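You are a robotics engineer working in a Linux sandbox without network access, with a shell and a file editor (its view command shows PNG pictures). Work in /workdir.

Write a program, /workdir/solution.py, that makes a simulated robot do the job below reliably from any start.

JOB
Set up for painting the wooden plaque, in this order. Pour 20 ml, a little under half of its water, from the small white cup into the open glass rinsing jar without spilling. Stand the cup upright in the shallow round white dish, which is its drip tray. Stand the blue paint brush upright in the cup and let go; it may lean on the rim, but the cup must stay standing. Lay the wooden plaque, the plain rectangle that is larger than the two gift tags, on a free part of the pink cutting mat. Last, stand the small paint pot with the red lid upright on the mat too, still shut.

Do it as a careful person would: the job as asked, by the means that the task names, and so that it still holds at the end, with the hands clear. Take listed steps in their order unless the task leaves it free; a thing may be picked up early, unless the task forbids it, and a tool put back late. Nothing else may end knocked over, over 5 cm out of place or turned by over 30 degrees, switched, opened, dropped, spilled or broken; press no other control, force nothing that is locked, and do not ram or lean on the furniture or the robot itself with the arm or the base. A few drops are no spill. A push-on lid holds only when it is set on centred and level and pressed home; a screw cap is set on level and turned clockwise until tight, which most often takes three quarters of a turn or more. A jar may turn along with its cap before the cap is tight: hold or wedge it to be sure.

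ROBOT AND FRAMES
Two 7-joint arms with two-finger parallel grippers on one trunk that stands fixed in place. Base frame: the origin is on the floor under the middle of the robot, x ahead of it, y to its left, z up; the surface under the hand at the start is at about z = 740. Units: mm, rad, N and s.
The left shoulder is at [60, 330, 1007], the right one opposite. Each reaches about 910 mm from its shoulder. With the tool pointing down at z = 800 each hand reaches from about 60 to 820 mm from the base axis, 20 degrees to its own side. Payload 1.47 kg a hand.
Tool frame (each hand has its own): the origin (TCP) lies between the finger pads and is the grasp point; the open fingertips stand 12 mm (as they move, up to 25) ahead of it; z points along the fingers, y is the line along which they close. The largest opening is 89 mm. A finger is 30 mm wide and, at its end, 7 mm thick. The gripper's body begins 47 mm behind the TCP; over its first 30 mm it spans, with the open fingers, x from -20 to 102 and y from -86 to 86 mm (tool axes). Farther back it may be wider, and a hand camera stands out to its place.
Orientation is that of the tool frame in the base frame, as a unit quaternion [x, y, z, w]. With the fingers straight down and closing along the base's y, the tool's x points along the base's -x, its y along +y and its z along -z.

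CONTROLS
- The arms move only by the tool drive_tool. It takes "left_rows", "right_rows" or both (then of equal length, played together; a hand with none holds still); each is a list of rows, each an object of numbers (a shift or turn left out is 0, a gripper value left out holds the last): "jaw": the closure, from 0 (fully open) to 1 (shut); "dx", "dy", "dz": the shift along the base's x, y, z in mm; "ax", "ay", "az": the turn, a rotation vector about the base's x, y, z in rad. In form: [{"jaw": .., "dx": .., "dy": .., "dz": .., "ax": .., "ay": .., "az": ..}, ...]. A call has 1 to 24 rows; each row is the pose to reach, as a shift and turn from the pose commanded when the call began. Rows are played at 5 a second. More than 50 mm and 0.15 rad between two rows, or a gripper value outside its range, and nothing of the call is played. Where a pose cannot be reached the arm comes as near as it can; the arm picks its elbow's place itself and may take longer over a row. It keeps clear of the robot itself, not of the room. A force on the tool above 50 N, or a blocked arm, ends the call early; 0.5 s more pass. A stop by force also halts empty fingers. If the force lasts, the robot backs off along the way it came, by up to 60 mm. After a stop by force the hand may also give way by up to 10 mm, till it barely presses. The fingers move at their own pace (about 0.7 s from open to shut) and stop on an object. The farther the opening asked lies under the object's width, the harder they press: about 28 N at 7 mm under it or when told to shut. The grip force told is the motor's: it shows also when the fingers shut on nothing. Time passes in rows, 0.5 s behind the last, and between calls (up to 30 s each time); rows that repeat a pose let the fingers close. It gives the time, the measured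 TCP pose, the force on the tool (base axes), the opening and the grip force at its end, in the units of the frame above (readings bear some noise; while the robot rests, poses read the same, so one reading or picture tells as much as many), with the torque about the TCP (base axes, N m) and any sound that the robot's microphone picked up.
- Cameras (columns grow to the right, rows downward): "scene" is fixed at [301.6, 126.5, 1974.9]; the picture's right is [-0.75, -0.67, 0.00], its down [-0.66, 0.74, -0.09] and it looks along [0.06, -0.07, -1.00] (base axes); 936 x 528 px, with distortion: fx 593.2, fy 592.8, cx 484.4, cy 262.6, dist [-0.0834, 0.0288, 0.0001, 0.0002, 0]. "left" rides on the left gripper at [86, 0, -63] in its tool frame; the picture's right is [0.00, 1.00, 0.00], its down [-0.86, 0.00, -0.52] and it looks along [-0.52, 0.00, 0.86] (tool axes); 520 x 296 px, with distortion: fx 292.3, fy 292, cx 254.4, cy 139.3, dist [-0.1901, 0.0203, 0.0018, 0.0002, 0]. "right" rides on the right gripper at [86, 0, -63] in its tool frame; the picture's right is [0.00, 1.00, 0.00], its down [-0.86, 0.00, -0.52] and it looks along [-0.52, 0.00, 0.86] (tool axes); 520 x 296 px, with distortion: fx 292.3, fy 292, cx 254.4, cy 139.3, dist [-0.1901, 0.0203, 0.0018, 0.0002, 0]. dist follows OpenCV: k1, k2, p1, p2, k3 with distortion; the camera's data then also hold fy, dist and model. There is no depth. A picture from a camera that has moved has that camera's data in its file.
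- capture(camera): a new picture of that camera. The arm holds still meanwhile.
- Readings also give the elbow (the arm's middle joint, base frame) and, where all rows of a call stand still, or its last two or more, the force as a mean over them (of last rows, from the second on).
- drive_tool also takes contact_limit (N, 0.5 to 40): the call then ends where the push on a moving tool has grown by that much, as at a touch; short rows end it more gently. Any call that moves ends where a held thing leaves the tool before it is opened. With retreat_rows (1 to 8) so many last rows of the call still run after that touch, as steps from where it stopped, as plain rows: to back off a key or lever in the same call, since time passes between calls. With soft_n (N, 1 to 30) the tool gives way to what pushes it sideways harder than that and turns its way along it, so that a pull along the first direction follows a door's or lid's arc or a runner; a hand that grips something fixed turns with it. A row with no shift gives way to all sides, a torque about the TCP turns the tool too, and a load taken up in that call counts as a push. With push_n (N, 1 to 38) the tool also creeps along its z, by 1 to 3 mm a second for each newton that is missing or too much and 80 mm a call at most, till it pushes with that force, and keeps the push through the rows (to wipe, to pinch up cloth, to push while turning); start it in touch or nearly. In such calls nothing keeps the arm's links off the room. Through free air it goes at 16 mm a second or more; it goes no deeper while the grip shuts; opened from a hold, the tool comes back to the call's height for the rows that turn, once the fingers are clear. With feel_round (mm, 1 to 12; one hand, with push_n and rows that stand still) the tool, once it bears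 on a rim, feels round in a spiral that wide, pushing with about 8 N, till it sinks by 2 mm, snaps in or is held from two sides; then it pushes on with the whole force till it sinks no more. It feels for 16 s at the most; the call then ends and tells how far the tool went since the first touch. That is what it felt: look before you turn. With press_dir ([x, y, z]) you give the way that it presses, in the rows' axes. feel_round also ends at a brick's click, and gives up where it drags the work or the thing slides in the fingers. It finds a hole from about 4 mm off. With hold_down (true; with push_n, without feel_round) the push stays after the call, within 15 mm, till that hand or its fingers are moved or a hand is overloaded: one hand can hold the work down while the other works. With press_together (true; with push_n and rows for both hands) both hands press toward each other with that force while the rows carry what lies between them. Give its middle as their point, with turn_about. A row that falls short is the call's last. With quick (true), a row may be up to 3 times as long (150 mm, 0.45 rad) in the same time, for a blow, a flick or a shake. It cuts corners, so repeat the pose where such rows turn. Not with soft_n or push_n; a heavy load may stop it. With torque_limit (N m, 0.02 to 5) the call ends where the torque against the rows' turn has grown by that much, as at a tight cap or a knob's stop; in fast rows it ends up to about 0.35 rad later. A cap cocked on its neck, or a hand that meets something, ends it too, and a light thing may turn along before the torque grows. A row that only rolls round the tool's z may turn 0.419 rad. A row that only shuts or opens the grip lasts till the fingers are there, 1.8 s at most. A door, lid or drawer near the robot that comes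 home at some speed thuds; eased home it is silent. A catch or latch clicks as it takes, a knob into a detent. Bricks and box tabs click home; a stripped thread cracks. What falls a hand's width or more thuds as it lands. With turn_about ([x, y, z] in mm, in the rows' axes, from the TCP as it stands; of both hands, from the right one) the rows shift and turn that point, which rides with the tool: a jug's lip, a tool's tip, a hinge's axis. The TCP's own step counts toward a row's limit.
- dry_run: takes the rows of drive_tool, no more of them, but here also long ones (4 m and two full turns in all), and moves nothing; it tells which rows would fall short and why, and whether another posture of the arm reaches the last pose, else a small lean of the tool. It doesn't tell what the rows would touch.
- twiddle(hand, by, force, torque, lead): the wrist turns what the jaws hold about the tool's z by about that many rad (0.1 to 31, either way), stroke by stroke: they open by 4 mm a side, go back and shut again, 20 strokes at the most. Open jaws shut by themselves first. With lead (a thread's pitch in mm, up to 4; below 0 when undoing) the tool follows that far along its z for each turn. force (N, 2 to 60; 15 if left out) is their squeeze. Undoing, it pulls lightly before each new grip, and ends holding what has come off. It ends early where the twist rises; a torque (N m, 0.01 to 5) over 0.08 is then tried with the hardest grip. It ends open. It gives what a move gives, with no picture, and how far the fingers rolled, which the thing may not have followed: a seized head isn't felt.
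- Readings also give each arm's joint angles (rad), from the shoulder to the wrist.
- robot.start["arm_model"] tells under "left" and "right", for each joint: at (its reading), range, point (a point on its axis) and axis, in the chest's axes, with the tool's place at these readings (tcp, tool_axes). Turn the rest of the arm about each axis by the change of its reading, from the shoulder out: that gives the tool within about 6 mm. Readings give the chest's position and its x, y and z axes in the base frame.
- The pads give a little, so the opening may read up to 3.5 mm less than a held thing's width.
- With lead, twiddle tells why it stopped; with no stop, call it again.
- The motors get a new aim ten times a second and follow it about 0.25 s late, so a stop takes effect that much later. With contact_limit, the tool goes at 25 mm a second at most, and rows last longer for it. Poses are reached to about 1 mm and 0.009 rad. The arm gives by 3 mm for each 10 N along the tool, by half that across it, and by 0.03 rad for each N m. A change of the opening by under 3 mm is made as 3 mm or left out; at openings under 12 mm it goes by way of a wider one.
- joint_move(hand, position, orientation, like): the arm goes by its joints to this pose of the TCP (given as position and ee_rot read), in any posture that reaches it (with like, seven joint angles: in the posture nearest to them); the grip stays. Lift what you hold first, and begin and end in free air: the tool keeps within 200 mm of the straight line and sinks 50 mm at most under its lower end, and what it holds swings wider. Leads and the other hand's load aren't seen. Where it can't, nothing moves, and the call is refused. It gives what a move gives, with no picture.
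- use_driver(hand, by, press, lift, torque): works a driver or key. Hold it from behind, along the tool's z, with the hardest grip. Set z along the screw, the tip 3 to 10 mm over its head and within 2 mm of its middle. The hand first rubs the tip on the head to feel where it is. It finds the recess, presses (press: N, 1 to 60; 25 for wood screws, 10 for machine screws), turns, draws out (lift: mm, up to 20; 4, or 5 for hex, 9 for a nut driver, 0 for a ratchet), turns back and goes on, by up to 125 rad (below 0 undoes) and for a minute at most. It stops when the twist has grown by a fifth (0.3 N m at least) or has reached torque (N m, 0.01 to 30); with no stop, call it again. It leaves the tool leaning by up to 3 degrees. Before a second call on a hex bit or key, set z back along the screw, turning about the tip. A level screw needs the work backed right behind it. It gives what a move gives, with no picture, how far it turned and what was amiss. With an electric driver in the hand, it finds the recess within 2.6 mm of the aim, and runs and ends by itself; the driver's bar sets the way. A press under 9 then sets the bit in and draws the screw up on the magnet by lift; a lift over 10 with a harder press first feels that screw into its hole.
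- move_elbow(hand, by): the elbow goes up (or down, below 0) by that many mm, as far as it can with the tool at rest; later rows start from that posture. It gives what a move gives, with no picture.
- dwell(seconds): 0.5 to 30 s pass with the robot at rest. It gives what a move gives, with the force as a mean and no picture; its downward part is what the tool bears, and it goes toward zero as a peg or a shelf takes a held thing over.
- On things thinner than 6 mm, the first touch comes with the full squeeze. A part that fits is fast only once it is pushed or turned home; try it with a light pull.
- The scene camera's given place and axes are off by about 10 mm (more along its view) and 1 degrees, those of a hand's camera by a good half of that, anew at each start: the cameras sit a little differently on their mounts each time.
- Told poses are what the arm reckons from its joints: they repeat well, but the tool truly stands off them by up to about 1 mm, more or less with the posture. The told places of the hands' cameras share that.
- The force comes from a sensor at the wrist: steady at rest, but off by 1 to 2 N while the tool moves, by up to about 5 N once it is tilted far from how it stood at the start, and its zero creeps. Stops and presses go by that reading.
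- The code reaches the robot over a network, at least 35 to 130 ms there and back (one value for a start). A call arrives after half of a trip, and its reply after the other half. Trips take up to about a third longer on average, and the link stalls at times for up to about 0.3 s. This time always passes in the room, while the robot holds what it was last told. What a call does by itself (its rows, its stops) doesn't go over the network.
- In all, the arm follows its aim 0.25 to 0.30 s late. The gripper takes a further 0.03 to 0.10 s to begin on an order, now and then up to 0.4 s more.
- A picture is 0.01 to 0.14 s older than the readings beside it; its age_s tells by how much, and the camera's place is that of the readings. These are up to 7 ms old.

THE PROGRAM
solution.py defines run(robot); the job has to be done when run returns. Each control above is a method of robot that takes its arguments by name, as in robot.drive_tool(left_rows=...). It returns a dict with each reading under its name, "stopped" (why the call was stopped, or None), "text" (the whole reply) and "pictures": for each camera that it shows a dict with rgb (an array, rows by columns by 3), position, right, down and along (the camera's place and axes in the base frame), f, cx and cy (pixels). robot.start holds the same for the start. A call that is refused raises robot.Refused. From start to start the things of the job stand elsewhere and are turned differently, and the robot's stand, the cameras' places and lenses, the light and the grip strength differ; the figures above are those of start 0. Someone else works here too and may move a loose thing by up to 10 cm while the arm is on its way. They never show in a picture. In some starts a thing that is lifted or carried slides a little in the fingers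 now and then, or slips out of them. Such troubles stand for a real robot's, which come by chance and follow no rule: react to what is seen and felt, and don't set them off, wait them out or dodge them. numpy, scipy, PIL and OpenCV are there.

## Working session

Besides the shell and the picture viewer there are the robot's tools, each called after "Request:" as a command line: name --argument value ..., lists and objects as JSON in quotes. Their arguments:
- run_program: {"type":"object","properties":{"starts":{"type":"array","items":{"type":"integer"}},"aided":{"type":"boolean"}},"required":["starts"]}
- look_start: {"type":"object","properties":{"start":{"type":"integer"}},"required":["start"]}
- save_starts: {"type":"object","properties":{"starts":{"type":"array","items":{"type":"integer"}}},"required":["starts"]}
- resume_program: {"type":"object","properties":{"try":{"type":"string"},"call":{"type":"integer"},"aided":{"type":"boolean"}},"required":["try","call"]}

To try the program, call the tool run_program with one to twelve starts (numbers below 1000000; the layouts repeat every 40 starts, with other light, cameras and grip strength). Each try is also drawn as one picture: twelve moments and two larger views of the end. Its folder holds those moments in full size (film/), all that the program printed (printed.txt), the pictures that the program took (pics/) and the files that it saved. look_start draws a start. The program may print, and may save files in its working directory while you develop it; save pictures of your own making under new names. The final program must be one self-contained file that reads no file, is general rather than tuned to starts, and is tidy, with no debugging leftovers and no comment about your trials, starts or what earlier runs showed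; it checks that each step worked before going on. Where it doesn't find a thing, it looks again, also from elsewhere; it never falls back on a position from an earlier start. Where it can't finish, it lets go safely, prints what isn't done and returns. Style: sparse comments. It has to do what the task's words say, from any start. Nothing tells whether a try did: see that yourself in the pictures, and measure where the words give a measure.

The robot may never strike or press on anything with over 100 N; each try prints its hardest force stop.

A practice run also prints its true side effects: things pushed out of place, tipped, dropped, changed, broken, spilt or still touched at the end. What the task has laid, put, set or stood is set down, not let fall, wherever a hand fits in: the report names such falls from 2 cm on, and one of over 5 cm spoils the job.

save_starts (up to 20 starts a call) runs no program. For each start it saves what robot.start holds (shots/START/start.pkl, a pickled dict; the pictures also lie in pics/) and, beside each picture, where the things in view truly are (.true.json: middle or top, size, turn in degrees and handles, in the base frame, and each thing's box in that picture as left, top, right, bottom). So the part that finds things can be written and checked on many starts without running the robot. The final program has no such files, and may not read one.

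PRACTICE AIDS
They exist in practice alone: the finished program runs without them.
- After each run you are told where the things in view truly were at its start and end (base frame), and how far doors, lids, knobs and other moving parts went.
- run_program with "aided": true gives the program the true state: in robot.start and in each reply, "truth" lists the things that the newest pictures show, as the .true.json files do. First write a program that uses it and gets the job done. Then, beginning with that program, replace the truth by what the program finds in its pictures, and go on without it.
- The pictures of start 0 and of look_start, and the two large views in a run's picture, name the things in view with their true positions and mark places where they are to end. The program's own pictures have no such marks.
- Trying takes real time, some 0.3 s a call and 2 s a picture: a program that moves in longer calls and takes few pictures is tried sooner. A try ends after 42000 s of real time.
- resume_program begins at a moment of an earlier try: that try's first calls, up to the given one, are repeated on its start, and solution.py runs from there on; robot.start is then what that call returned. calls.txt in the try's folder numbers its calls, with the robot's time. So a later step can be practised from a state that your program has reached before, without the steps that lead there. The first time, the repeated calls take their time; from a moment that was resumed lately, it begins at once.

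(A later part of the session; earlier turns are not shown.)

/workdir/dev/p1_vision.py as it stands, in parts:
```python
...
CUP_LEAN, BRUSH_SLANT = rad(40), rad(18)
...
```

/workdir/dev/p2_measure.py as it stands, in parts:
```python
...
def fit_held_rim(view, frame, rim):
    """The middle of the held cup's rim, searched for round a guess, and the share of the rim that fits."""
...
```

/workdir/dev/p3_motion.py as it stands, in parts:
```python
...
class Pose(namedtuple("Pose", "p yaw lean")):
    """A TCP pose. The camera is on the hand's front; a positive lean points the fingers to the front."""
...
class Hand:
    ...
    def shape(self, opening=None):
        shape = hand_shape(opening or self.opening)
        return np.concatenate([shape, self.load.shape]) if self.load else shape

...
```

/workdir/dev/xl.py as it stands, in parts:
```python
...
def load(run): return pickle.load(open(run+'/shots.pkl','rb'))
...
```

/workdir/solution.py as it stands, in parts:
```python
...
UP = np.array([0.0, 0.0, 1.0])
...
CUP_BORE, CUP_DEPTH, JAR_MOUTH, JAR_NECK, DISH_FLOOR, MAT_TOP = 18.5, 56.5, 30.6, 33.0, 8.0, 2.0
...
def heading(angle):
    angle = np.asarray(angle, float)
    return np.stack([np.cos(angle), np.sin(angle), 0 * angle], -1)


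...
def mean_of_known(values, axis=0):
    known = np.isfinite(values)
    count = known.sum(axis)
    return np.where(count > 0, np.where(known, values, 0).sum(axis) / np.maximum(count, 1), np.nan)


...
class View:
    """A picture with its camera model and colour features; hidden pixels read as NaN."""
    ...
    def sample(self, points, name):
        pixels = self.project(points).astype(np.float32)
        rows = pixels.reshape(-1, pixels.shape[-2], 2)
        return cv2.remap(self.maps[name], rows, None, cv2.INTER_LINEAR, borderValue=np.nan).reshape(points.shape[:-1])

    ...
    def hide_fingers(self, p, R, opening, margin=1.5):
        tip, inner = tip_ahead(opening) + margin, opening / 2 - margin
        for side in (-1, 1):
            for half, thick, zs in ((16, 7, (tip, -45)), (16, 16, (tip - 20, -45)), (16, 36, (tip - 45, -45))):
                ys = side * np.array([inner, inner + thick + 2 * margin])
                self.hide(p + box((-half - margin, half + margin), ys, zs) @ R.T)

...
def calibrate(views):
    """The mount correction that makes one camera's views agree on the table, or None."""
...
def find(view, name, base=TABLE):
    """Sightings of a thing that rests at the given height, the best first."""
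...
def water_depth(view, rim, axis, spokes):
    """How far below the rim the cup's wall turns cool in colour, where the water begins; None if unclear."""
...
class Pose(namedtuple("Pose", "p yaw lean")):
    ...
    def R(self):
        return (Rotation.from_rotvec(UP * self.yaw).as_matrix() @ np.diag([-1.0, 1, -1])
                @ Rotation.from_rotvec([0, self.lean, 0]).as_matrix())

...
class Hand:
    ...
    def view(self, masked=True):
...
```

View /tmp/m.png

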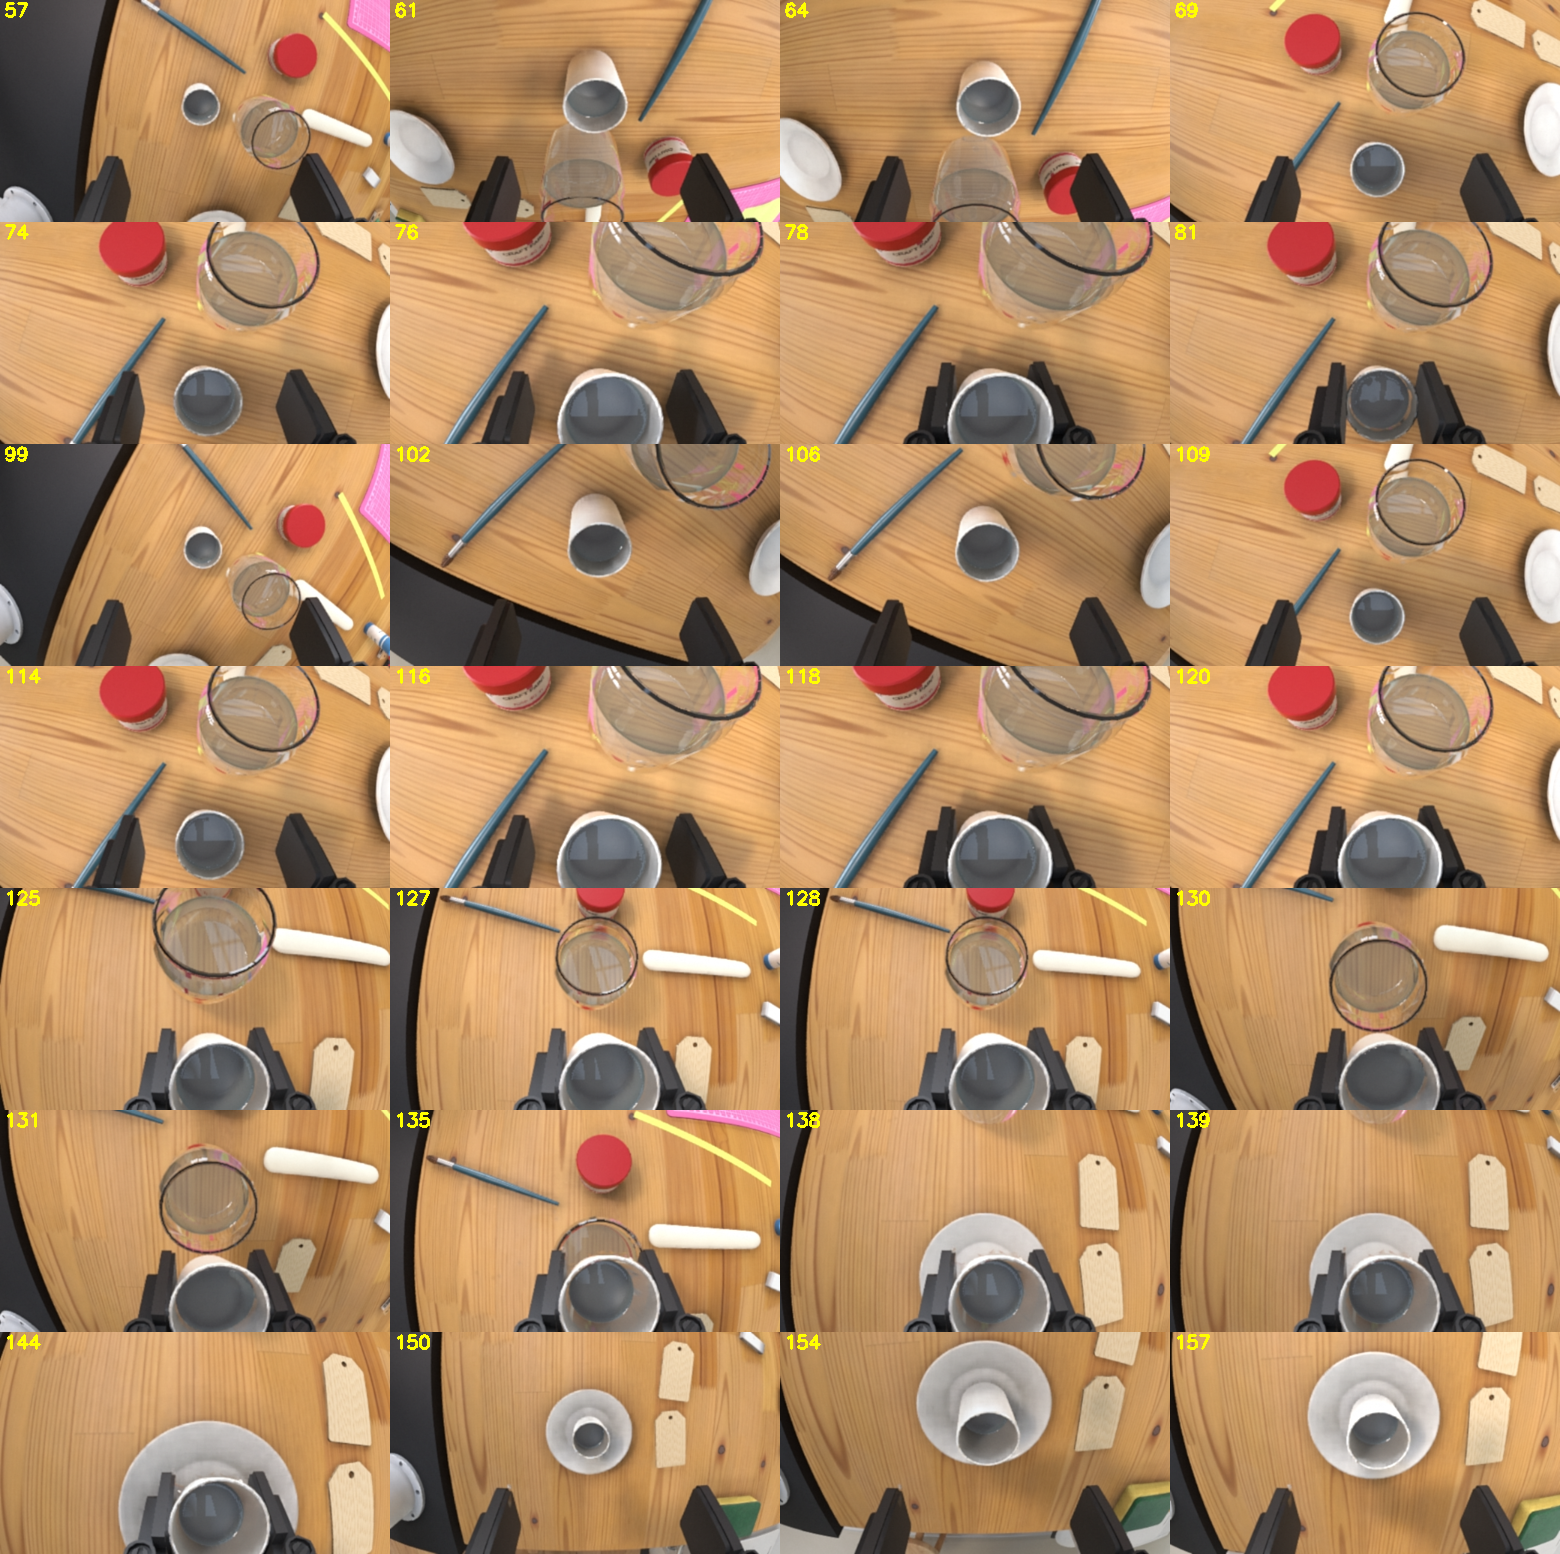

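```bash
cd /workdir/dev && cat p3_motion.py | sed -n 1,330p
```

```text
# ---------------------------------------------------------------- moving

class Snag(Exception):
    """Something that keeps a step from going on."""


class OutOfReach(Snag):
    pass


class Moved(Snag):
    pass


class Slipped(Snag):
    def __init__(self, name, place):
        super().__init__(f"the {name} slipped out of the fingers")
        self.name, self.place = name, place


class Pose(namedtuple("Pose", "p yaw lean")):
    """A TCP pose. The camera is on the hand's front; a positive lean points the fingers to the front."""

    @property
    def R(self):
        return (Rotation.from_rotvec(UP * self.yaw).as_matrix() @ np.diag([-1.0, 1, -1])
                @ Rotation.from_rotvec([0, self.lean, 0]).as_matrix())

    @property
    def front(self):
        return -heading(self.yaw)

    def point(self, local):
        return self.p + np.asarray(local) @ self.R.T

    def local(self, point):
        return (point - self.p) @ self.R

    def shifted(self, by):
        return self._replace(p=self.p + by)

    def aside(self, by):
        return self.shifted(by * self.R[:, 1])

    def at_height(self, z):
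        return self.shifted(UP * (z - self.p[2]))

    def gap_to(self, other):
        return np.abs(self.point(np.eye(3) * 100) - other.point(np.eye(3) * 100)).max()


def holding(local, point, yaw, lean):
    """The pose that brings a point of the tool frame to a point of the room."""
    pose = Pose(np.zeros(3), yaw, lean)
    return pose.shifted(point - pose.point(local))


def between(start, goal, step, turn, pivot=np.zeros(3)):
    """Evenly spaced poses up to the goal, along which the pivot goes straight."""
    a, b = (np.r_[pose.point(pivot), pose.yaw, pose.lean] for pose in (start, goal))
    angle = np.hypot(*(b - a)[3:])
    count = int(max((np.linalg.norm((b - a)[:3]) + angle * np.linalg.norm(pivot)) / step, angle / turn)) + 1
    return [holding(pivot, q[:3], *q[3:]) for q in np.linspace(a, b, count + 1)[1:]]


def hand_shape(opening):
    """Points over the fingers, the gripper, its camera and the wrist, in the tool frame."""
    tip, half = tip_ahead(opening), opening / 2
    parts = [box((-15, 0, 15), (side * half, side * (half + thick)), [tip - back])
             for side in (-1, 1) for thick, back in ((7, 0), (11, 20), (22, 40), (36, 55))]
    parts.append(box((-20, 20), np.linspace(-1, 1, 7) * max(60, half + 42), (-47, -77)))
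    parts.append(box((60, 102), (-45, 0, 45), (-47, -85)))
    parts += [circle(12) * 52 + UP * z for z in (-90, -130, -170, -210, -250)]
    return np.concatenate(parts)


def body(name, at, angle):
    """Points over a thing that stands or lies as sighted."""
    if name in ROUND:
        radius, height = ROUND[name]
        return np.concatenate([at + circle(12) * radius - down * UP for down in (0, height)])
    if name == "plaque":
        corners = box(np.linspace(-0.5, 0.5, 4), (-0.5, 0.5), (-1, 0)) * PLAQUE
    else:
        corners = box(np.linspace(-0.5, 0.5, 9) * BRUSH_LENGTH, (-5, 5), (-4, 4))
    return at + Rotation.from_rotvec(UP * angle).apply(corners)


def clearance(points, posts):
    """The least gap between points and upright cylinders, given as rows of x, y, top and radius."""
    beside = np.linalg.norm(points[:, None, :2] - posts[:, :2], axis=-1) - posts[:, 3]
    return np.maximum(beside, points[:, None, 2] - posts[:, 2]).min()


Load = namedtuple("Load", "name shape width source")


class Hand:
    def __init__(self, robot, side):
        start = robot.start
        self.robot, self.side, self.sign = robot, side, 1 if side == "left" else -1
        self.pose, self.load, self.mount = Pose(np.zeros(3), 0.0, 0.0), None, None
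        self.read(start)
        camera = View(start["pictures"][side])
        self.eye, self.axes = (camera.p - self.pose.p) @ self.R, self.R.T @ camera.R
        self.shoulder = start["chest position"] + np.dot(start["arm_model"][side]["point"][0], start["chest axes"])
        self.rest = Pose(self.shoulder + [230, self.sign * 250, 50], self.sign * rad(110), 0.0)
        self.ready = Pose(self.shoulder + [340, self.sign * -60, 40], self.sign * rad(75), 0.0)

    def place(self, p, R):
        turn = wrapped(np.arctan2(-R[0, 1], R[1, 1]) - self.pose.yaw)
        self.pose, self.R = Pose(np.array(p, float), self.pose.yaw + turn, np.arctan2(R[2, 0], -R[2, 2])), R

    def read(self, reply):
        self.place(reply[self.side + "_position"], Rotation.from_quat(reply[self.side + "_ee_rot"]).as_matrix())
        self.opening = reply[self.side + "_width"]

    def rows(self, poses):
        rows, turn = [], np.zeros(3)
        for pose in poses:
            short = Rotation.from_matrix(pose.R @ self.R.T).as_rotvec()
            lap = 2 * np.pi * short / max(np.linalg.norm(short), 1e-9)
            turn = min((short + k * lap for k in (-1, 0, 1)), key=lambda v: np.linalg.norm(v - turn))
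            rows.append(dict(zip(("dx", "dy", "dz", "ax", "ay", "az"), np.r_[pose.p - self.pose.p, turn].tolist())))
        return {self.side + "_rows": rows}

    def can_follow(self, poses):
        path = [pose for a, b in zip([self.pose, *poses], poses) for pose in between(a, b, 400, 0.9)]
        try:
            return "would fall short" not in self.robot.dry_run(**self.rows(path))["text"]
        except self.robot.Refused:
            return False

    def follow(self, path, touch=None):
        """Play the poses. With a touch force, tells whether a touch ended them."""
        options = {"contact_limit": touch} if touch else {}
        for first in range(0, len(path), 24):
            part = path[first:first + 24]
            reply = self.robot.drive_tool(**self.rows(part), **options)
            self.read(reply)
            if self.load and not self.grips(self.load.width):
                load, self.load = self.load, None
                raise Slipped(load.name, self.pose.point(load.shape.mean(0)))
            if reply["stopped"]:
                if touch:
                    return True
                raise Snag(f"the {self.side} arm was stopped: {reply['stopped']}")
            if self.pose.gap_to(part[-1]) > 7:
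                raise Snag(f"the {self.side} arm fell short")
        return False

    def move(self, *goals, step=None, touch=None, pivot=np.zeros(3)):
        gentle = self.load and self.load.name == "cup"
        step, turn = step or (20 if gentle else 30 if self.load else 44), 0.08 if gentle else 0.125
        path = [pose for a, b in zip([self.pose, *goals], goals) for pose in between(a, b, step, turn, pivot)]
        return self.follow(path, touch)

    def feel_down(self, pose):
        """Down to about a pose, gently at the last; gives how far above it the touch came, or None."""
        self.move(pose.at_height(self.pose.p[2]))
        if self.move(pose.shifted(8 * UP), step=10, touch=4) or self.move(pose.shifted(-6 * UP), step=2.5, touch=3):
            return self.pose.p[2] - pose.p[2]
        return None

    def open_to(self, opening):
        jaw = float(np.clip(1 - opening / FULL_OPENING, 0, 1))
        self.read(self.robot.drive_tool(**{self.side + "_rows": [{"jaw": jaw}]}))

    def grips(self, width):
        return width - 5.5 < self.opening < width + 4

    def fold(self, pose):
        """Through free air to a pose, into a posture with the elbow high and the joints mid-range."""
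        bearing = self.bearing(pose.p)
        like = np.array([-self.sign * bearing, 0, 0, 2.0, 0, 1.4, self.sign * (pose.yaw - bearing) - np.pi])
        reply = self.robot.joint_move(hand=self.side, position=pose.p.tolist(), like=like.tolist(),
                                      orientation=Rotation.from_matrix(pose.R).as_quat().tolist())
        self.pose = pose
        self.read(reply)

    def straighten(self):
        """Take out any sideways tilt that a stop has left."""
        self.read(self.robot.dwell(seconds=0.5))
        turn = Rotation.from_matrix(self.pose.R @ self.R.T).as_rotvec()
        count = int(np.linalg.norm(turn) / 0.1 + 0.85)
        if count:
            rows = [dict(zip(("ax", "ay", "az"), row.tolist())) for row in np.linspace(0, turn, count + 1)[1:]]
            self.read(self.robot.drive_tool(**{self.side + "_rows": rows}))

    def bearing(self, place):
        return np.arctan2(place[1] - self.shoulder[1], place[0] - self.shoulder[0])

    def view(self, masked=True):
        picture = self.robot.capture(camera=self.side)["pictures"][self.side]
        view = View(picture) if self.mount is None else View(picture, self.mount)
        eye, axes = view.told
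        self.place(eye - axes @ self.axes.T @ self.eye, axes @ self.axes.T)
        if masked:
            view.hide_fingers(self.pose.p, self.R, self.opening, 9 if self.mount is None else 1.5)
            if self.load:
                view.hide(self.pose.point(self.load.shape))
        return view

    def looking(self, target, distance, yaw, lean):
        return holding(self.eye + self.axes[:, 2] * distance, target, yaw, lean)

    def shape(self, opening=None):
        shape = hand_shape(opening or self.opening)
        return np.concatenate([shape, self.load.shape]) if self.load else shape

    def stretch(self, pose):
        return np.linalg.norm(pose.point([0, 0, -WRIST]) - self.shoulder)

    def room(self, poses, shape, posts):
        """The least gap that the poses leave to the posts; none if they overstretch the arm."""
        if max(map(self.stretch, poses)) > REACH:
            return 0.0
        return min(clearance(pose.point(shape), posts) for pose in poses)

    def strain(self, pose):
        """How awkward a pose is: stretched or cramped, near an end of the wrist's range, or far from the present."""
        twist = self.sign * (pose.yaw - self.bearing(pose.p))
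        return (max(abs(self.stretch(pose) - 460) - 170, 0) / 3 + 15 * max(abs(twist - np.pi) - 2.3, 0)
                + 2 * abs(twist - 1.6) + 3 * abs(pose.yaw - self.pose.yaw))

    def yaws(self, place, phase=0.0, period=rad(15)):
        """The yaws of a period that the wrist may manage at a place."""
        middle = self.bearing(place) + self.sign * np.pi
        yaws = phase + period * np.arange(-60, 61)
        return yaws[np.abs(yaws - middle) < np.pi + 0.3]
```

```bash
cd /workdir/dev && cat > offlevel.py <<'E'
import sys,json,glob,os,numpy as np,cv2
sys.path.insert(0,'/workdir')
import solution as S
from solution import *
def pic(run,i,cam='right'):
    d=json.load(open(f'/workdir/runs/{run}/pics/{i:03d}_{cam}.json')); d['rgb']=cv2.imread(f'/workdir/runs/{run}/pics/{i:03d}_{cam}.png')[...,::-1].copy(); return d
def mount(run):
    ids=sorted(int(os.path.basename(f)[:3]) for f in glob.glob(f'/workdir/runs/{run}/pics/*_right.png'))
    p0=pic(run,0); v0=View(p0); R0=np.diag([-1.,1,-1]); axes=R0.T@v0.R; eye=np.array([86,0,-63.])
    vs=[]
    for i in ids[1:7]:
        v=View(pic(run,i)); e,a=v.told; R=a@axes.T; v.hide_fingers(e-R@eye,R,88.8,9); vs.append(v)
    return calibrate(vs),ids,axes,eye
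def profile(view,rim,spokes):
    depths=np.arange(5.0,CUP_DEPTH-3,0.25); axis=UP
    wall = rim + spokes[:, None] * CUP_BORE - depths[:, None] * axis
    sight = view.p - wall
    opening = wall + sight * (depths / (sight @ axis))[..., None]
    ok=np.linalg.norm(opening - rim, axis=-1) < CUP_BORE - 1
    return depths,mean_of_known(np.where(ok, view.sample(wall, "pale"), np.nan)),mean_of_known(np.where(ok, view.sample(wall, "light"), np.nan))
if __name__=='__main__':
    run=sys.argv[1]; m,ids,axes,eye=mount(run); print(m)
    for a in sys.argv[2:]:
        i,base=a.split(':'); v=View(pic(run,int(i)),m)
        s=find(v,'cup',float(base))[0]; away=s.at-v.p
        sp=heading(np.arctan2(away[1],away[0])+np.linspace(-.65,.65,60))
        print(i,s.at.round(1),round(s.score,2),water_depth(v,s.at,UP,sp))
        d,p,l=profile(v,s.at,sp); print('  ',' '.join(f'{x:.0f}:{y:.2f}' for x,y in zip(d[::6],p[::6]) if np.isfinite(y)))
E
python offlevel.py 033_start21 61:740 64:740 102:740 106:740 154:748 157:748
```

```text
[-9.16273025e+00 -2.24781585e+00 -8.32718017e-01  2.37905961e-03
 -6.46382298e-03  4.67021120e-03]
61 [314.1 -32.6 800. ] 1.0 16.16766564958552
   5:-0.11 6:-0.11 8:-0.11 10:-0.12 11:-0.12 12:-0.12 14:-0.11 16:-0.07 17:-0.01 18:0.03 20:0.02 22:0.01 23:0.00 24:-0.00 26:-0.01 28:-0.01 29:-0.01 30:-0.01 32:-0.01 34:-0.01 35:-0.01 36:-0.01 38:-0.01 40:-0.01 41:-0.01 42:-0.00 44:-0.00 46:0.00 47:0.00 48:0.01 50:0.01 52:0.02 53:0.02
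64 [314.1 -32.8 800. ] 0.99 16.17141985697257
   5:-0.10 6:-0.10 8:-0.10 10:-0.10 11:-0.11 12:-0.10 14:-0.09 16:-0.05 17:-0.00 18:0.03 20:0.04 22:0.03 23:0.02 24:0.02 26:0.01 28:0.01 29:0.01 30:0.01 32:0.01 34:0.00 35:0.01 36:0.01 38:0.01 40:0.00 41:0.00 42:0.01 44:0.01 46:0.01 47:0.01 48:0.01 50:0.02 52:0.02 53:0.02
102 [316.5 -34.3 800. ] 1.0 16.016532064336946
   5:-0.04 6:-0.04 8:-0.05 10:-0.05 11:-0.05 12:-0.06 14:-0.06 16:-0.03 17:0.02 18:0.04 20:0.04 22:0.03 23:0.03 24:0.02 26:0.02 28:0.02 29:0.02 30:0.01 32:0.02 34:0.02 35:0.02 36:0.02 38:0.02 40:0.02 41:0.02 42:0.01 44:0.01 46:0.02 47:0.02 48:0.02 50:0.01 52:0.01 53:0.02
106 [316.7 -34.2 800. ] 0.99 15.77585887345389
   5:-0.04 6:-0.04 8:-0.04 10:-0.05 11:-0.05 12:-0.05 14:-0.04 16:-0.01 17:0.03 18:0.05 20:0.05 22:0.04 23:0.04 24:0.03 26:0.03 28:0.03 29:0.02 30:0.02 32:0.02 34:0.02 35:0.02 36:0.02 38:0.02 40:0.02 41:0.02 42:0.02 44:0.02 46:0.02 47:0.02 48:0.02 50:0.02 52:0.02 53:0.02
154 [ 395.1 -231.2  808. ] 1.0 38.38570924914042
   5:-0.03 6:-0.04 8:-0.05 10:-0.06 11:-0.07 12:-0.08 14:-0.08 16:-0.09 17:-0.09 18:-0.09 20:-0.09 22:-0.09 23:-0.09 24:-0.09 26:-0.08 28:-0.08 29:-0.09 30:-0.08 32:-0.08 34:-0.08 35:-0.08 36:-0.06 38:-0.03 40:0.02 41:0.05 42:0.05 44:0.05 46:0.04 47:0.04 48:0.04 50:0.04 52:0.04 53:0.04
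157 [ 395.1 -231.2  808. ] 0.99 38.13346413539295
   5:-0.03 6:-0.04 8:-0.05 10:-0.06 11:-0.07 12:-0.07 14:-0.08 16:-0.08 17:-0.08 18:-0.09 20:-0.09 22:-0.08 23:-0.08 24:-0.08 26:-0.08 28:-0.08 29:-0.08 30:-0.08 32:-0.07 34:-0.07 35:-0.06 36:-0.04 38:-0.01 40:0.02 41:0.05 42:0.06 44:0.06 46:0.05 47:0.05 48:0.05 50:0.05 52:0.05 53:0.05
```

```bash
cd /workdir/dev && cat > offheld.py <<'E'
from offlevel import *
run=sys.argv[1]; m,ids,axes,eye=mount(run)
frame=Pose(np.zeros(3),0.0,CUP_LEAN).R.T
first=None
for a in sys.argv[2:]:
    v=View(pic(run,int(a)),m); e,ax=v.told; R=ax@axes.T; p=e-R@eye
    guess=np.array([0,0,6.])+26*frame[:,2]
    rim,share=fit_held_rim(v,R@frame,p+R@guess)
    loc=(rim-p)@R
    if first is None: first=loc
    print(a,'lean %.2f'%np.degrees(np.arctan2(R[2,0],-R[2,2])),p.round(),loc.round(2),((loc-first)@frame).round(2),round(share,2))
E
python offheld.py 033_start21 78 116 118 120 125 127 128 130 131 135 138 139 144
```

```text
78 lean 40.08 [313. -34. 778.] [ 9.43  0.78 -7.82] [0. 0. 0.] 0.22
116 lean 39.98 [312. -35. 779.] [ 16.77   0.98 -14.13] [-1.56  0.2   9.56] 0.63
118 lean 39.97 [312. -35. 779.] [ 16.87   1.36 -14.  ] [-1.73  0.58  9.52] 0.63
120 lean 39.95 [313. -35. 821.] [ 16.79   1.39 -13.97] [-1.69  0.61  9.44] 0.61
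125 lean 39.74 [ 400. -123.  820.] [ 14.1    1.47 -13.05] [-0.21  0.7   7.01] 0.63
127 lean 40.03 [ 400. -123.  878.] [ 14.06   1.46 -13.08] [-0.16  0.69  7.01] 0.63
128 lean 40.04 [ 400. -123.  878.] [ 14.05   1.47 -13.05] [-0.18  0.7   6.98] 0.63
130 lean 8.21 [401. -68. 879.] [ 14.03   1.49 -13.11] [-0.12  0.72  7.01] 0.59
131 lean 8.23 [400. -68. 879.] [ 14.01   1.48 -13.09] [-0.12  0.71  6.99] 0.59
135 lean 37.82 [400. -56. 871.] [ 16.16   1.42 -11.41] [-2.85  0.64  7.08] 0.64
138 lean 41.50 [ 393. -236.  839.] [ 16.22   1.41 -11.44] [-2.87  0.63  7.14] 0.66
139 lean 41.48 [ 393. -236.  839.] [ 16.22   1.42 -11.45] [-2.87  0.64  7.15] 0.66
144 lean 41.45 [ 394. -236.  789.] [ 16.22   1.4  -11.43] [-2.88  0.63  7.13] 0.66
```

```bash
cd /workdir/dev && for f in cuponly.py hold.py watch.py forceshift.py after2.py short.py; do echo "### $f"; cat $f; done; ls /workdir/runs | tail -60 | tr '\n' ' '
```

```text
### cuponly.py


Job.stand_brush = Job.review = lambda self, hand: None
Job.put_on_mat = lambda self, hand, name: None
SHORTFALL = 1.8
_survey = Job.survey
Job.survey = lambda self, hand: _survey(self, hand) if hand is self.right else setattr(hand, "mount", np.zeros(6))
### hold.py


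# dev: a picture of the jar's surroundings afterwards
_follow = Hand.follow
def follow(self, path, touch=None):
    r = _follow(self, path, touch)
    if self.load and self.load.name == "cup" and min(p.lean for p in path) < -0.2:
        self.view(); t = next(t for t in SHOTS[-1]["truth"] if t["name"] == TN["cup"]); log("HOLD", t["tilt"], "%.2f" % np.degrees(self.pose.lean))
    return r
Hand.follow = follow
_pas = Job.pour_and_stand
def pas(self, hand):
    _pas(self, hand)
    at = self.leads["jar"][0].at - 85 * UP
    self.look(hand, at, 230, rad(28)); log("AFTER")
Job.pour_and_stand = pas
### watch.py


# dev: film the pour from the side
_follow = Hand.follow
JOB = []
_tip = Job.tip_cup
def tip(self, hand, tilt):
    JOB[:] = [self]; _tip(self, hand, tilt); JOB.clear()
    self.withdraw(self.left, self.left.rest)
Job.tip_cup = tip
def follow(self, path, touch=None):
    if JOB and self.side == "right" and len(path) == 24 and path[-1] is path[-2]:
        job = JOB[0]; L = job.left; jar = job.leads["jar"][0].at
        L.fold(L.ready)
        done = False
        for lean in (-48, -40, -30):
          for yaw in L.yaws(jar, self.pose.yaw + np.pi / 2, np.pi):
            pose = L.looking(jar + 10 * UP, 215, yaw, rad(lean))
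            if not done and pose.p[1] > jar[1] and L.can_follow([pose.shifted(120 * UP), pose]):
                L.move(pose.shifted(120 * UP), pose); done = True
        n = next(k for k, p in enumerate(path) if p is path[-1]) + 1
        L.view()
        _follow(self, path[:n])
        for _ in range(11): L.view()
        _follow(self, path[n:n + 6])
        if done: L.move(L.pose.shifted(170 * UP))
        return False
    return _follow(self, path, touch)
Hand.follow = follow
### forceshift.py


def _skip(self, hand, *a): pass
Job.pour_and_stand = Job.put_on_mat = Job.review = _skip
_take_brush, _shift, _state = Job.take_brush, Job.shift_brush, {"shifted": False}
def _forced(self):
    if not _state["shifted"]:
        self.begin(self.right)
        raise OutOfReach("forced")
    return _take_brush(self)
def _forced_shift(self, hand):
    if hand is self.right and self.locate(hand, "brush").at[1] > 100:
        raise OutOfReach("forced to the left hand")
    _shift(self, hand); _state["shifted"] = True
Job.take_brush, Job.shift_brush = _forced, _forced_shift
### after2.py
import sys,glob,pickle,re,numpy as np,cv2
ims=[]
for d in sorted(sum((glob.glob('/workdir/runs/'+p) for p in sys.argv[1:]),[])):
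    S=pickle.load(open(d+'/shots.pkl','rb'))
    for s in S:
        if s['tag'].startswith('follow/') or s['tag']=='look/pas':
            im=s['pic']['rgb'][:,60:460,::-1].copy(); cv2.putText(im,d.split('/')[-1].replace('start',''),(2,12),0,.45,(0,255,255),1); ims.append(im)
c=4
while len(ims)%c: ims.append(ims[0]*0)
cv2.imwrite('/tmp/m.png',np.vstack([np.hstack(ims[i:i+c]) for i in range(0,len(ims),c)]))
### short.py


_ttl = tilt_to_pour
def tilt_to_pour(amount, depth):
    return _ttl(amount - 3.0 * (amount > 15), depth)
021_start12 021_start13 021_start47 022_start0 022_start1 022_start16 022_start17 022_start18 022_start19 022_start2 023_start0 023_start1 023_start11 023_start19 023_start4 023_start9 024_start11 024_start12 024_start15 024_start6 025_start12 025_start15 025_start6 026_start18 026_start42 026_start44 026_start55 026_start58 026_start59 027_start0 027_start1 028_start16 028_start18 028_start19 028_start2 028_start42 028_start55 029_start16 029_start18 029_start2 029_start42 029_start55 030_start1 030_start12 030_start42 030_start44 030_start55 030_start59 031_start44 031_start49 031_start53 031_start7 032_start43 032_start45 032_start50 033_start20 033_start21 033_start22 033_start23 033_start24 
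```

```bash
cd /workdir/runs && for d in 02[6-9]* 03[0-2]*; do [ -f $d/log.txt ] && echo "$d $(grep -h 'cup_in_hand' $d/log.txt | sed -e 's/.*= \[\[//' -e 's/\] /;/' -e 's/\]//' -e 's/.*Snag.*/SHIFT/' | tr -s ' ' | uniq | tr '\n' '|' | cut -c1-230) $(tail -1 $d/printed.txt)"; done
```

```text
026_start18  16.8 2.1 -14.1;0.70| 16.8 1.9 -14. ;0.70| 16.8 2. -14. ;0.70| 16.8 1.9 -14.1;0.70| Done; about 19.2 ml poured.
026_start42  17.2 1.4 -14.2;0.70| 17.2 1.6 -14.2;0.70|SHIFT| 17. 1.3 -13.8;0.70| 16.8 1.4 -13.7;0.70| 17.2 1.4 -13.9;0.70| 16.7 1.5 -13.7;0.70| 16.8 1.5 -13.8;0.70| 17.6 1.4 -14.2;0.70| 17.6 1.4 -14.3;0.70| 17.5 1.2 -14.2;0.70| 17.7 1.3 -14.3 Done; about 21.8 ml poured.
026_start44  17.5 0.3 -13.7;0.70| 17.6 0.3 -13.8;0.70| 16. 0.3 -13.9;0.68| 16. 0.3 -13.8;0.68| 18.1 0.3 -12. ;0.73| 18.3 0.3 -12.1;0.74| Done; about 22.2 ml poured.
026_start55  17.5 1.8 -13.2;0.70| 17.5 1.7 -13.2;0.70| 17.4 1.8 -13.3;0.70| 17.5 1.6 -13.1;0.70| 16.8 1.8 -13.7;0.70| Done; about 22.1 ml poured.
026_start58  17.7 0.9 -13.9;0.70| 17. 1. -13.7;0.69| 17. 0.9 -13.7;0.69| 17.7 1. -13.5;0.70| 17.6 1. -13.4;0.70| Done; about 23.3 ml poured.
026_start59  17.7 1.2 -14.3;0.70| 16.7 1.2 -14.3;0.68| 14.4 1.1 -14.6;0.66| 14.5 1.1 -14.5;0.65| 14.4 1. -14.6;0.66| 14.3 1.1 -14.6;0.65| 17.3 1.1 -14.9;0.70| 17.2 1.1 -14.9;0.70| 17.2 1.1 -14.8;0.70| 17.2 1.1 -14.9;0.70| 17.3 1.1 -14.9;0.70| Done; about 23.0 ml poured.
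027_start0  17.3 0.5 -14.1;0.70| 17.3 0.5 -14.2;0.70| 17.2 0.4 -14.2;0.70| 17.2 0.5 -14.2;0.70| 17.3 0.7 -14.1;0.70| Done; about 18.5 ml poured.
027_start1  17.8 1.7 -14.3;0.70| 17.7 1.9 -14.4;0.70| 17.1 1.5 -15.3;0.70| 17.3 1.6 -15.4;0.70| 16.2 1.6 -15.6;0.69| 16.3 1.7 -15.6;0.69| Done; about 19.5 ml poured.
028_start16  17.7 -0.3 -14.6;0.70| 17.7 -0.5 -14.6;0.70| 17.7 -0.4 -14.6;0.70| 17.5 -0.3 -14.5;0.70| 17.7 -0.5 -14.6;0.70| 17.7 -0.3 -14.6;0.70| Done; about 21.1 ml poured.
028_start18  16.8 1.6 -13.7;0.70| 16.9 1.5 -13.8;0.70| 16.8 1.5 -13.7;0.70| 17.3 1.7 -13. ;0.72| 17.3 1.6 -13. ;0.72| Done; about 19.4 ml poured.
028_start19  17.8 0.9 -13.9;0.70| 17.9 0.9 -13.9;0.70| 18. 0.9 -14. ;0.70| 18.2 0.8 -13.6;0.71| 18.2 0.9 -13.6;0.71| Done; about 20.2 ml poured.
028_start2  16.9 1.4 -13.8;0.70| 16.8 1.4 -13.8;0.70| 16.8 1.5 -13.8;0.70| 17. 1.4 -13.8;0.70| 16.9 1.5 -13.8;0.70| 16.9 1.4 -13.8;0.70| Done; about 21.9 ml poured.
028_start42  17.3 1.9 -14.2;0.70| 15.6 1.8 -14.3;0.68| 15.7 1.9 -14.3;0.68| 15.7 1.8 -14.3;0.68| 15.8 2. -14.3;0.68| Done; about 16.8 ml poured.
028_start55  16.7 2.1 -13.8;0.70| 16.7 2.4 -13.9;0.70| 16.4 2.2 -13.5;0.70| 16.3 2.2 -13.5;0.70| 17. 2. -13.2;0.71| 16.9 2.1 -13.1;0.71| Done; about 21.3 ml poured.
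029_start16  17.5 -0.2 -13.7;0.70| 17.5 -0.2 -13.8;0.70| 17.5 -0.2 -13.7;0.70| 17.5 -0.1 -13.7;0.70| 17.5 -0.2 -13.7;0.70| Done; about 16.1 ml poured.
029_start18  16.7 2.3 -13.3;0.70| 16.8 2.1 -13.4;0.70| 16.8 2.2 -13.3;0.70| 16.8 2.2 -13.4;0.70| Done; about 15.7 ml poured.
029_start2  16.7 1.7 -13.4;0.70| 16.8 1.7 -13.4;0.70| 16.7 1.6 -13.4;0.70| 11.8 1.6 -12.7;0.62| Done; about 16.1 ml poured.
029_start42  17.8 1.9 -14.4;0.70| 17.1 1.9 -13.9;0.70| 17.1 2. -13.9;0.70| 16.7 2.1 -14.1;0.69| 17. 2. -14.2;0.69| 15.1 2. -14.5;0.68| 15. 2.1 -14.5;0.68| Done; about 16.1 ml poured.
029_start55  17.3 2. -13.8;0.70| 17.3 2. -13.9;0.70| 16.9 2. -13.9;0.69| 16.6 2.1 -13.8;0.69| 16.9 2. -13.8;0.69| 16.9 2.1 -13.9;0.69| Done; about 17.3 ml poured.
030_start1  17.6 1.7 -14.4;0.70| 17.6 1.5 -14.4;0.70| 16. 1.7 -15.1;0.69| 16.1 1.7 -15.2;0.69| 16. 1.7 -15.1;0.69| 16.1 1.7 -15.1;0.69| Done; about 19.4 ml poured.
030_start12  17.7 0.4 -13.5;0.70| 17.7 0.5 -13.5;0.70| 17.7 0.2 -13.5;0.70| 14.7 -0.4 -10.8;0.68| 17.7 0.3 -13.5;0.70| 14.7 0.2 -13.2;0.65| Done; about 21.0 ml poured.
030_start42  17.6 1.9 -14.2;0.70| 17.6 2. -14.2;0.70| 17.5 2.1 -14.2;0.70| 17.8 1.9 -14.3;0.70| 17.5 2.1 -14.1;0.70| 17.6 2.1 -14.2;0.70| Done; about 19.2 ml poured.
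030_start44  17.4 0.4 -14.1;0.70| 17.3 0.5 -14.2;0.70| 17.2 0.4 -14.2;0.70| 17.5 0.5 -13.6;0.71| 17.6 0.6 -13.6;0.71| 17.8 0.5 -13.6;0.71| Done; about 18.8 ml poured.
030_start55  17.1 1.8 -14.1;0.70|SHIFT| 17.5 2.1 -13.2;0.70| 17.3 2.4 -13.1;0.70| 17.3 2.2 -13. ;0.70| 17. 2.2 -12.8;0.70| 11.9 1.9 -11.8;0.62| 9.6 2. -12.4;0.57| Done; about 20.3 ml poured.
030_start59  17.3 1.7 -14.8;0.70| 17.4 1.7 -14.9;0.70| 17.6 1.7 -14.9;0.70| 17.4 1.7 -14.9;0.70| Done; about 20.0 ml poured.
031_start44  17.9 0.8 -14.1;0.70| 17.8 0.8 -14.1;0.70| 17.7 0.7 -14.1;0.70| 17.7 0.6 -14.1;0.70| 20.2 0.8 -11.2;0.78| 20.4 0.7 -11.3;0.78| 17.5 0.8 -14. ;0.70| 17.6 0.8 -14. ;0.70| 17.5 0.7 -14. ;0.70| 17.4 0.7 -14. ;0.70| 17.5 0.7 -14. ;0.70 Done; about 22.2 ml poured.
031_start49  17.6 1.3 -14.2;0.70|SHIFT| 17. 1.2 -13.9;0.70| 16.8 1.2 -13.8;0.70| 16.8 1.1 -13.7;0.70| 16.8 1. -13.7;0.70| 17. 1.2 -13.8;0.70| Done; about 20.7 ml poured.
031_start53  17.7 1.4 -13.8;0.70| 17.7 1.3 -13.8;0.70| 17.7 1.4 -13.9;0.70| 17.8 1.3 -13.9;0.70| 17.7 1.4 -13.9;0.70| 17.1 1.3 -14.3;0.70| 17.4 1.3 -13.9;0.70| 17.4 1.2 -13.9;0.70| 17.4 1.3 -14. ;0.70| 17.6 1.3 -14. ;0.70| 17.4 1.2 -14. ;0.70 Done; about 22.5 ml poured.
031_start7  17.3 1.2 -14.7;0.70| 17.2 1.2 -14.7;0.70| 17.2 1.1 -14.7;0.70| 17.2 1.2 -14.7;0.70| 17.2 1.1 -14.7;0.70| 17.2 1.3 -13.9;0.70| 17.2 1.3 -14. ;0.70| 17.2 1.4 -14. ;0.70| 17.2 1.3 -14. ;0.70| 17.1 1.3 -13.9;0.70| Done; about 22.3 ml poured.
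032_start43  17.3 0.1 -15.2;0.70| 17.4 0.1 -15.3;0.70| 17.2 0.1 -15.2;0.70| 17.4 0. -15.2;0.70| 18. 0. -14.6;0.72| 18.1 -0. -14.5;0.72| Done; about 19.0 ml poured.
032_start45  17. 0.7 -14.7;0.70| 17. 0.8 -14.6;0.70| 17. 0.8 -14.7;0.70| 17. 0.6 -14.7;0.70| 16.5 0.9 -13.8;0.70| 16.5 0.7 -13.8;0.70| 16.4 0.9 -13.8;0.70| 16.4 1. -13.8;0.70| 16.5 0.8 -13.8;0.70| Done; about 19.8 ml poured.
032_start50  16.6 0.4 -13.4;0.70| 16.6 0.2 -13.3;0.70| 16.6 0.3 -13.2;0.70| 16.6 0.3 -13.3;0.70| 16.6 0.5 -13.2;0.70| 16.7 0.3 -13.3;0.70| 17.2 0.5 -13.5;0.70| 17.2 0.7 -13.5;0.70| 17.2 0.6 -13.5;0.70| 17.2 0.5 -13.5;0.70| 17.3 0.7 -13.5;0.70 Done; about 19.9 ml poured.
```

```bash
cd /workdir/runs && ls 033_start20/film && cat > /workdir/dev/ends.py <<'E'
import sys,glob,cv2,numpy as np
ims=[]
for d in sorted(sum((glob.glob('/workdir/runs/'+p) for p in sys.argv[1:]),[])):
    f=sorted(glob.glob(d+'/film/*'))
    im=cv2.imread([x for x in f if x.endswith('.png')][-1]); h,w=im.shape[:2]
    im=cv2.resize(im[int(h*.2):,int(w*.22):int(w*.8)],(520,405)); cv2.putText(im,d.split('/')[-1],(4,16),0,.6,(0,255,255),2); ims.append(im)
c=3
while len(ims)%c: ims.append(ims[0]*0)
cv2.imwrite('/tmp/m.png',np.vstack([np.hstack(ims[i:i+c]) for i in range(0,len(ims),c)]))
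E
python /workdir/dev/ends.py '033*'
```

```text
00_0s.png
01_19s.png
02_45s.png
03_77s.png
04_93s.png
05_113s.png
06_127s.png
07_153s.png
08_182s.png
09_216s.png
10_255s.png
11_288s.png
```

View /tmp/m.png

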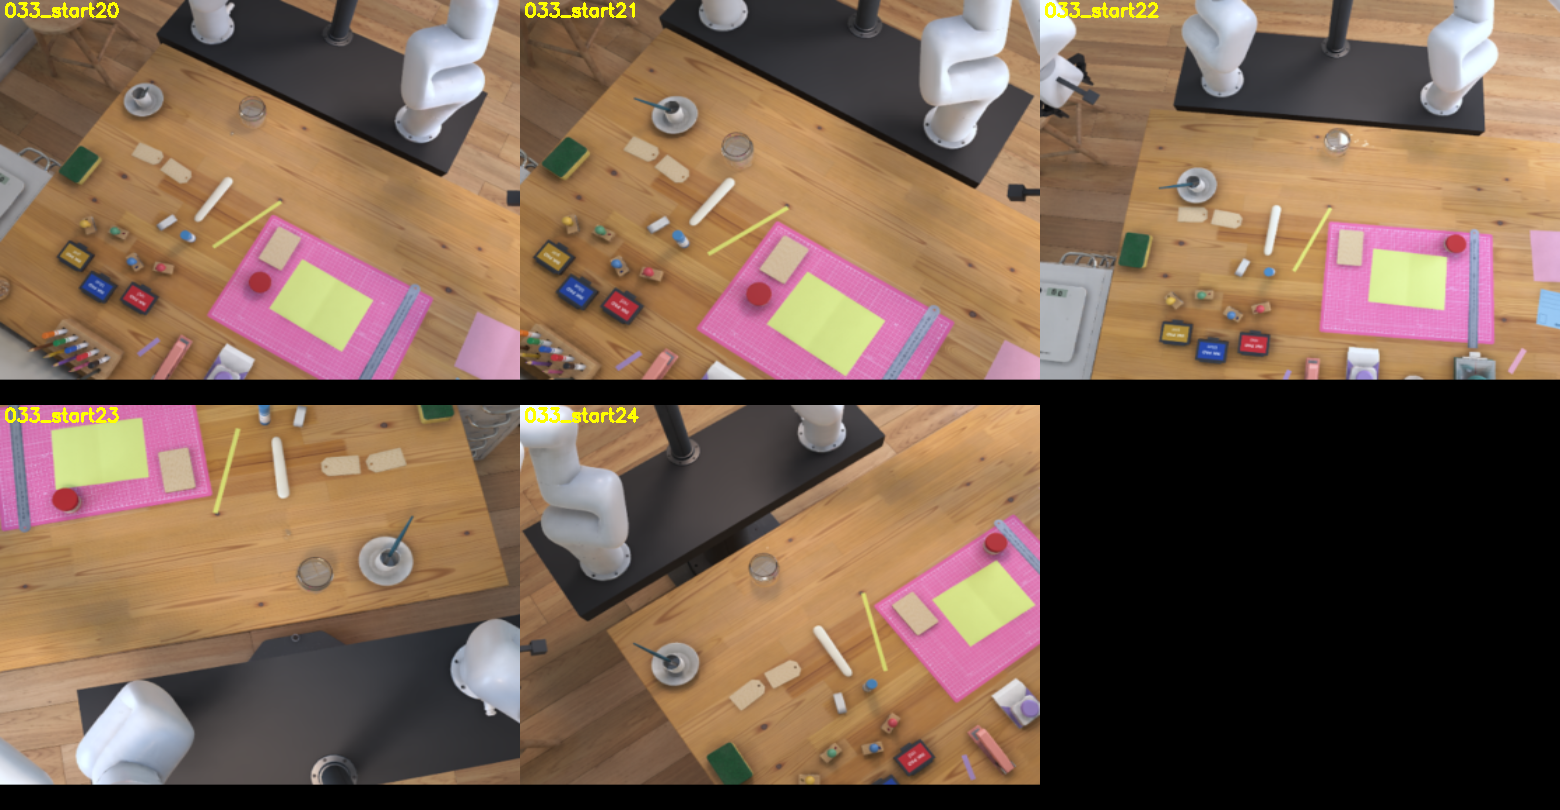

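```bash
cd /workdir/runs/033_start22 && python - <<'E'
import cv2,glob,numpy as np
f=sorted(glob.glob('film/*.png'))
ims=[]
for k in (2,6,7,11):
    im=cv2.imread(f[k]); h,w=im.shape[:2]
    cx,cy=int(w*.22+ (1350-1040)/520*w*.58), int(h*.2+143/405*h*.8)
    ims.append(cv2.resize(im[cy-40:cy+40,cx-55:cx+55],(390,284),interpolation=cv2.INTER_CUBIC))
top=np.hstack(ims)
p=sorted(glob.glob('pics/*_right.png')); 
sel=p[17:25]
ims=[]
for x in sel:
    im=cv2.resize(cv2.imread(x),(390,222)); cv2.putText(im,x[5:8],(4,16),0,.6,(0,255,255),2); ims.append(im)
cv2.imwrite('/tmp/m.png',np.vstack([top,np.hstack(ims[:4]),np.hstack(ims[4:])]))
E
```

```text
(no output)
```

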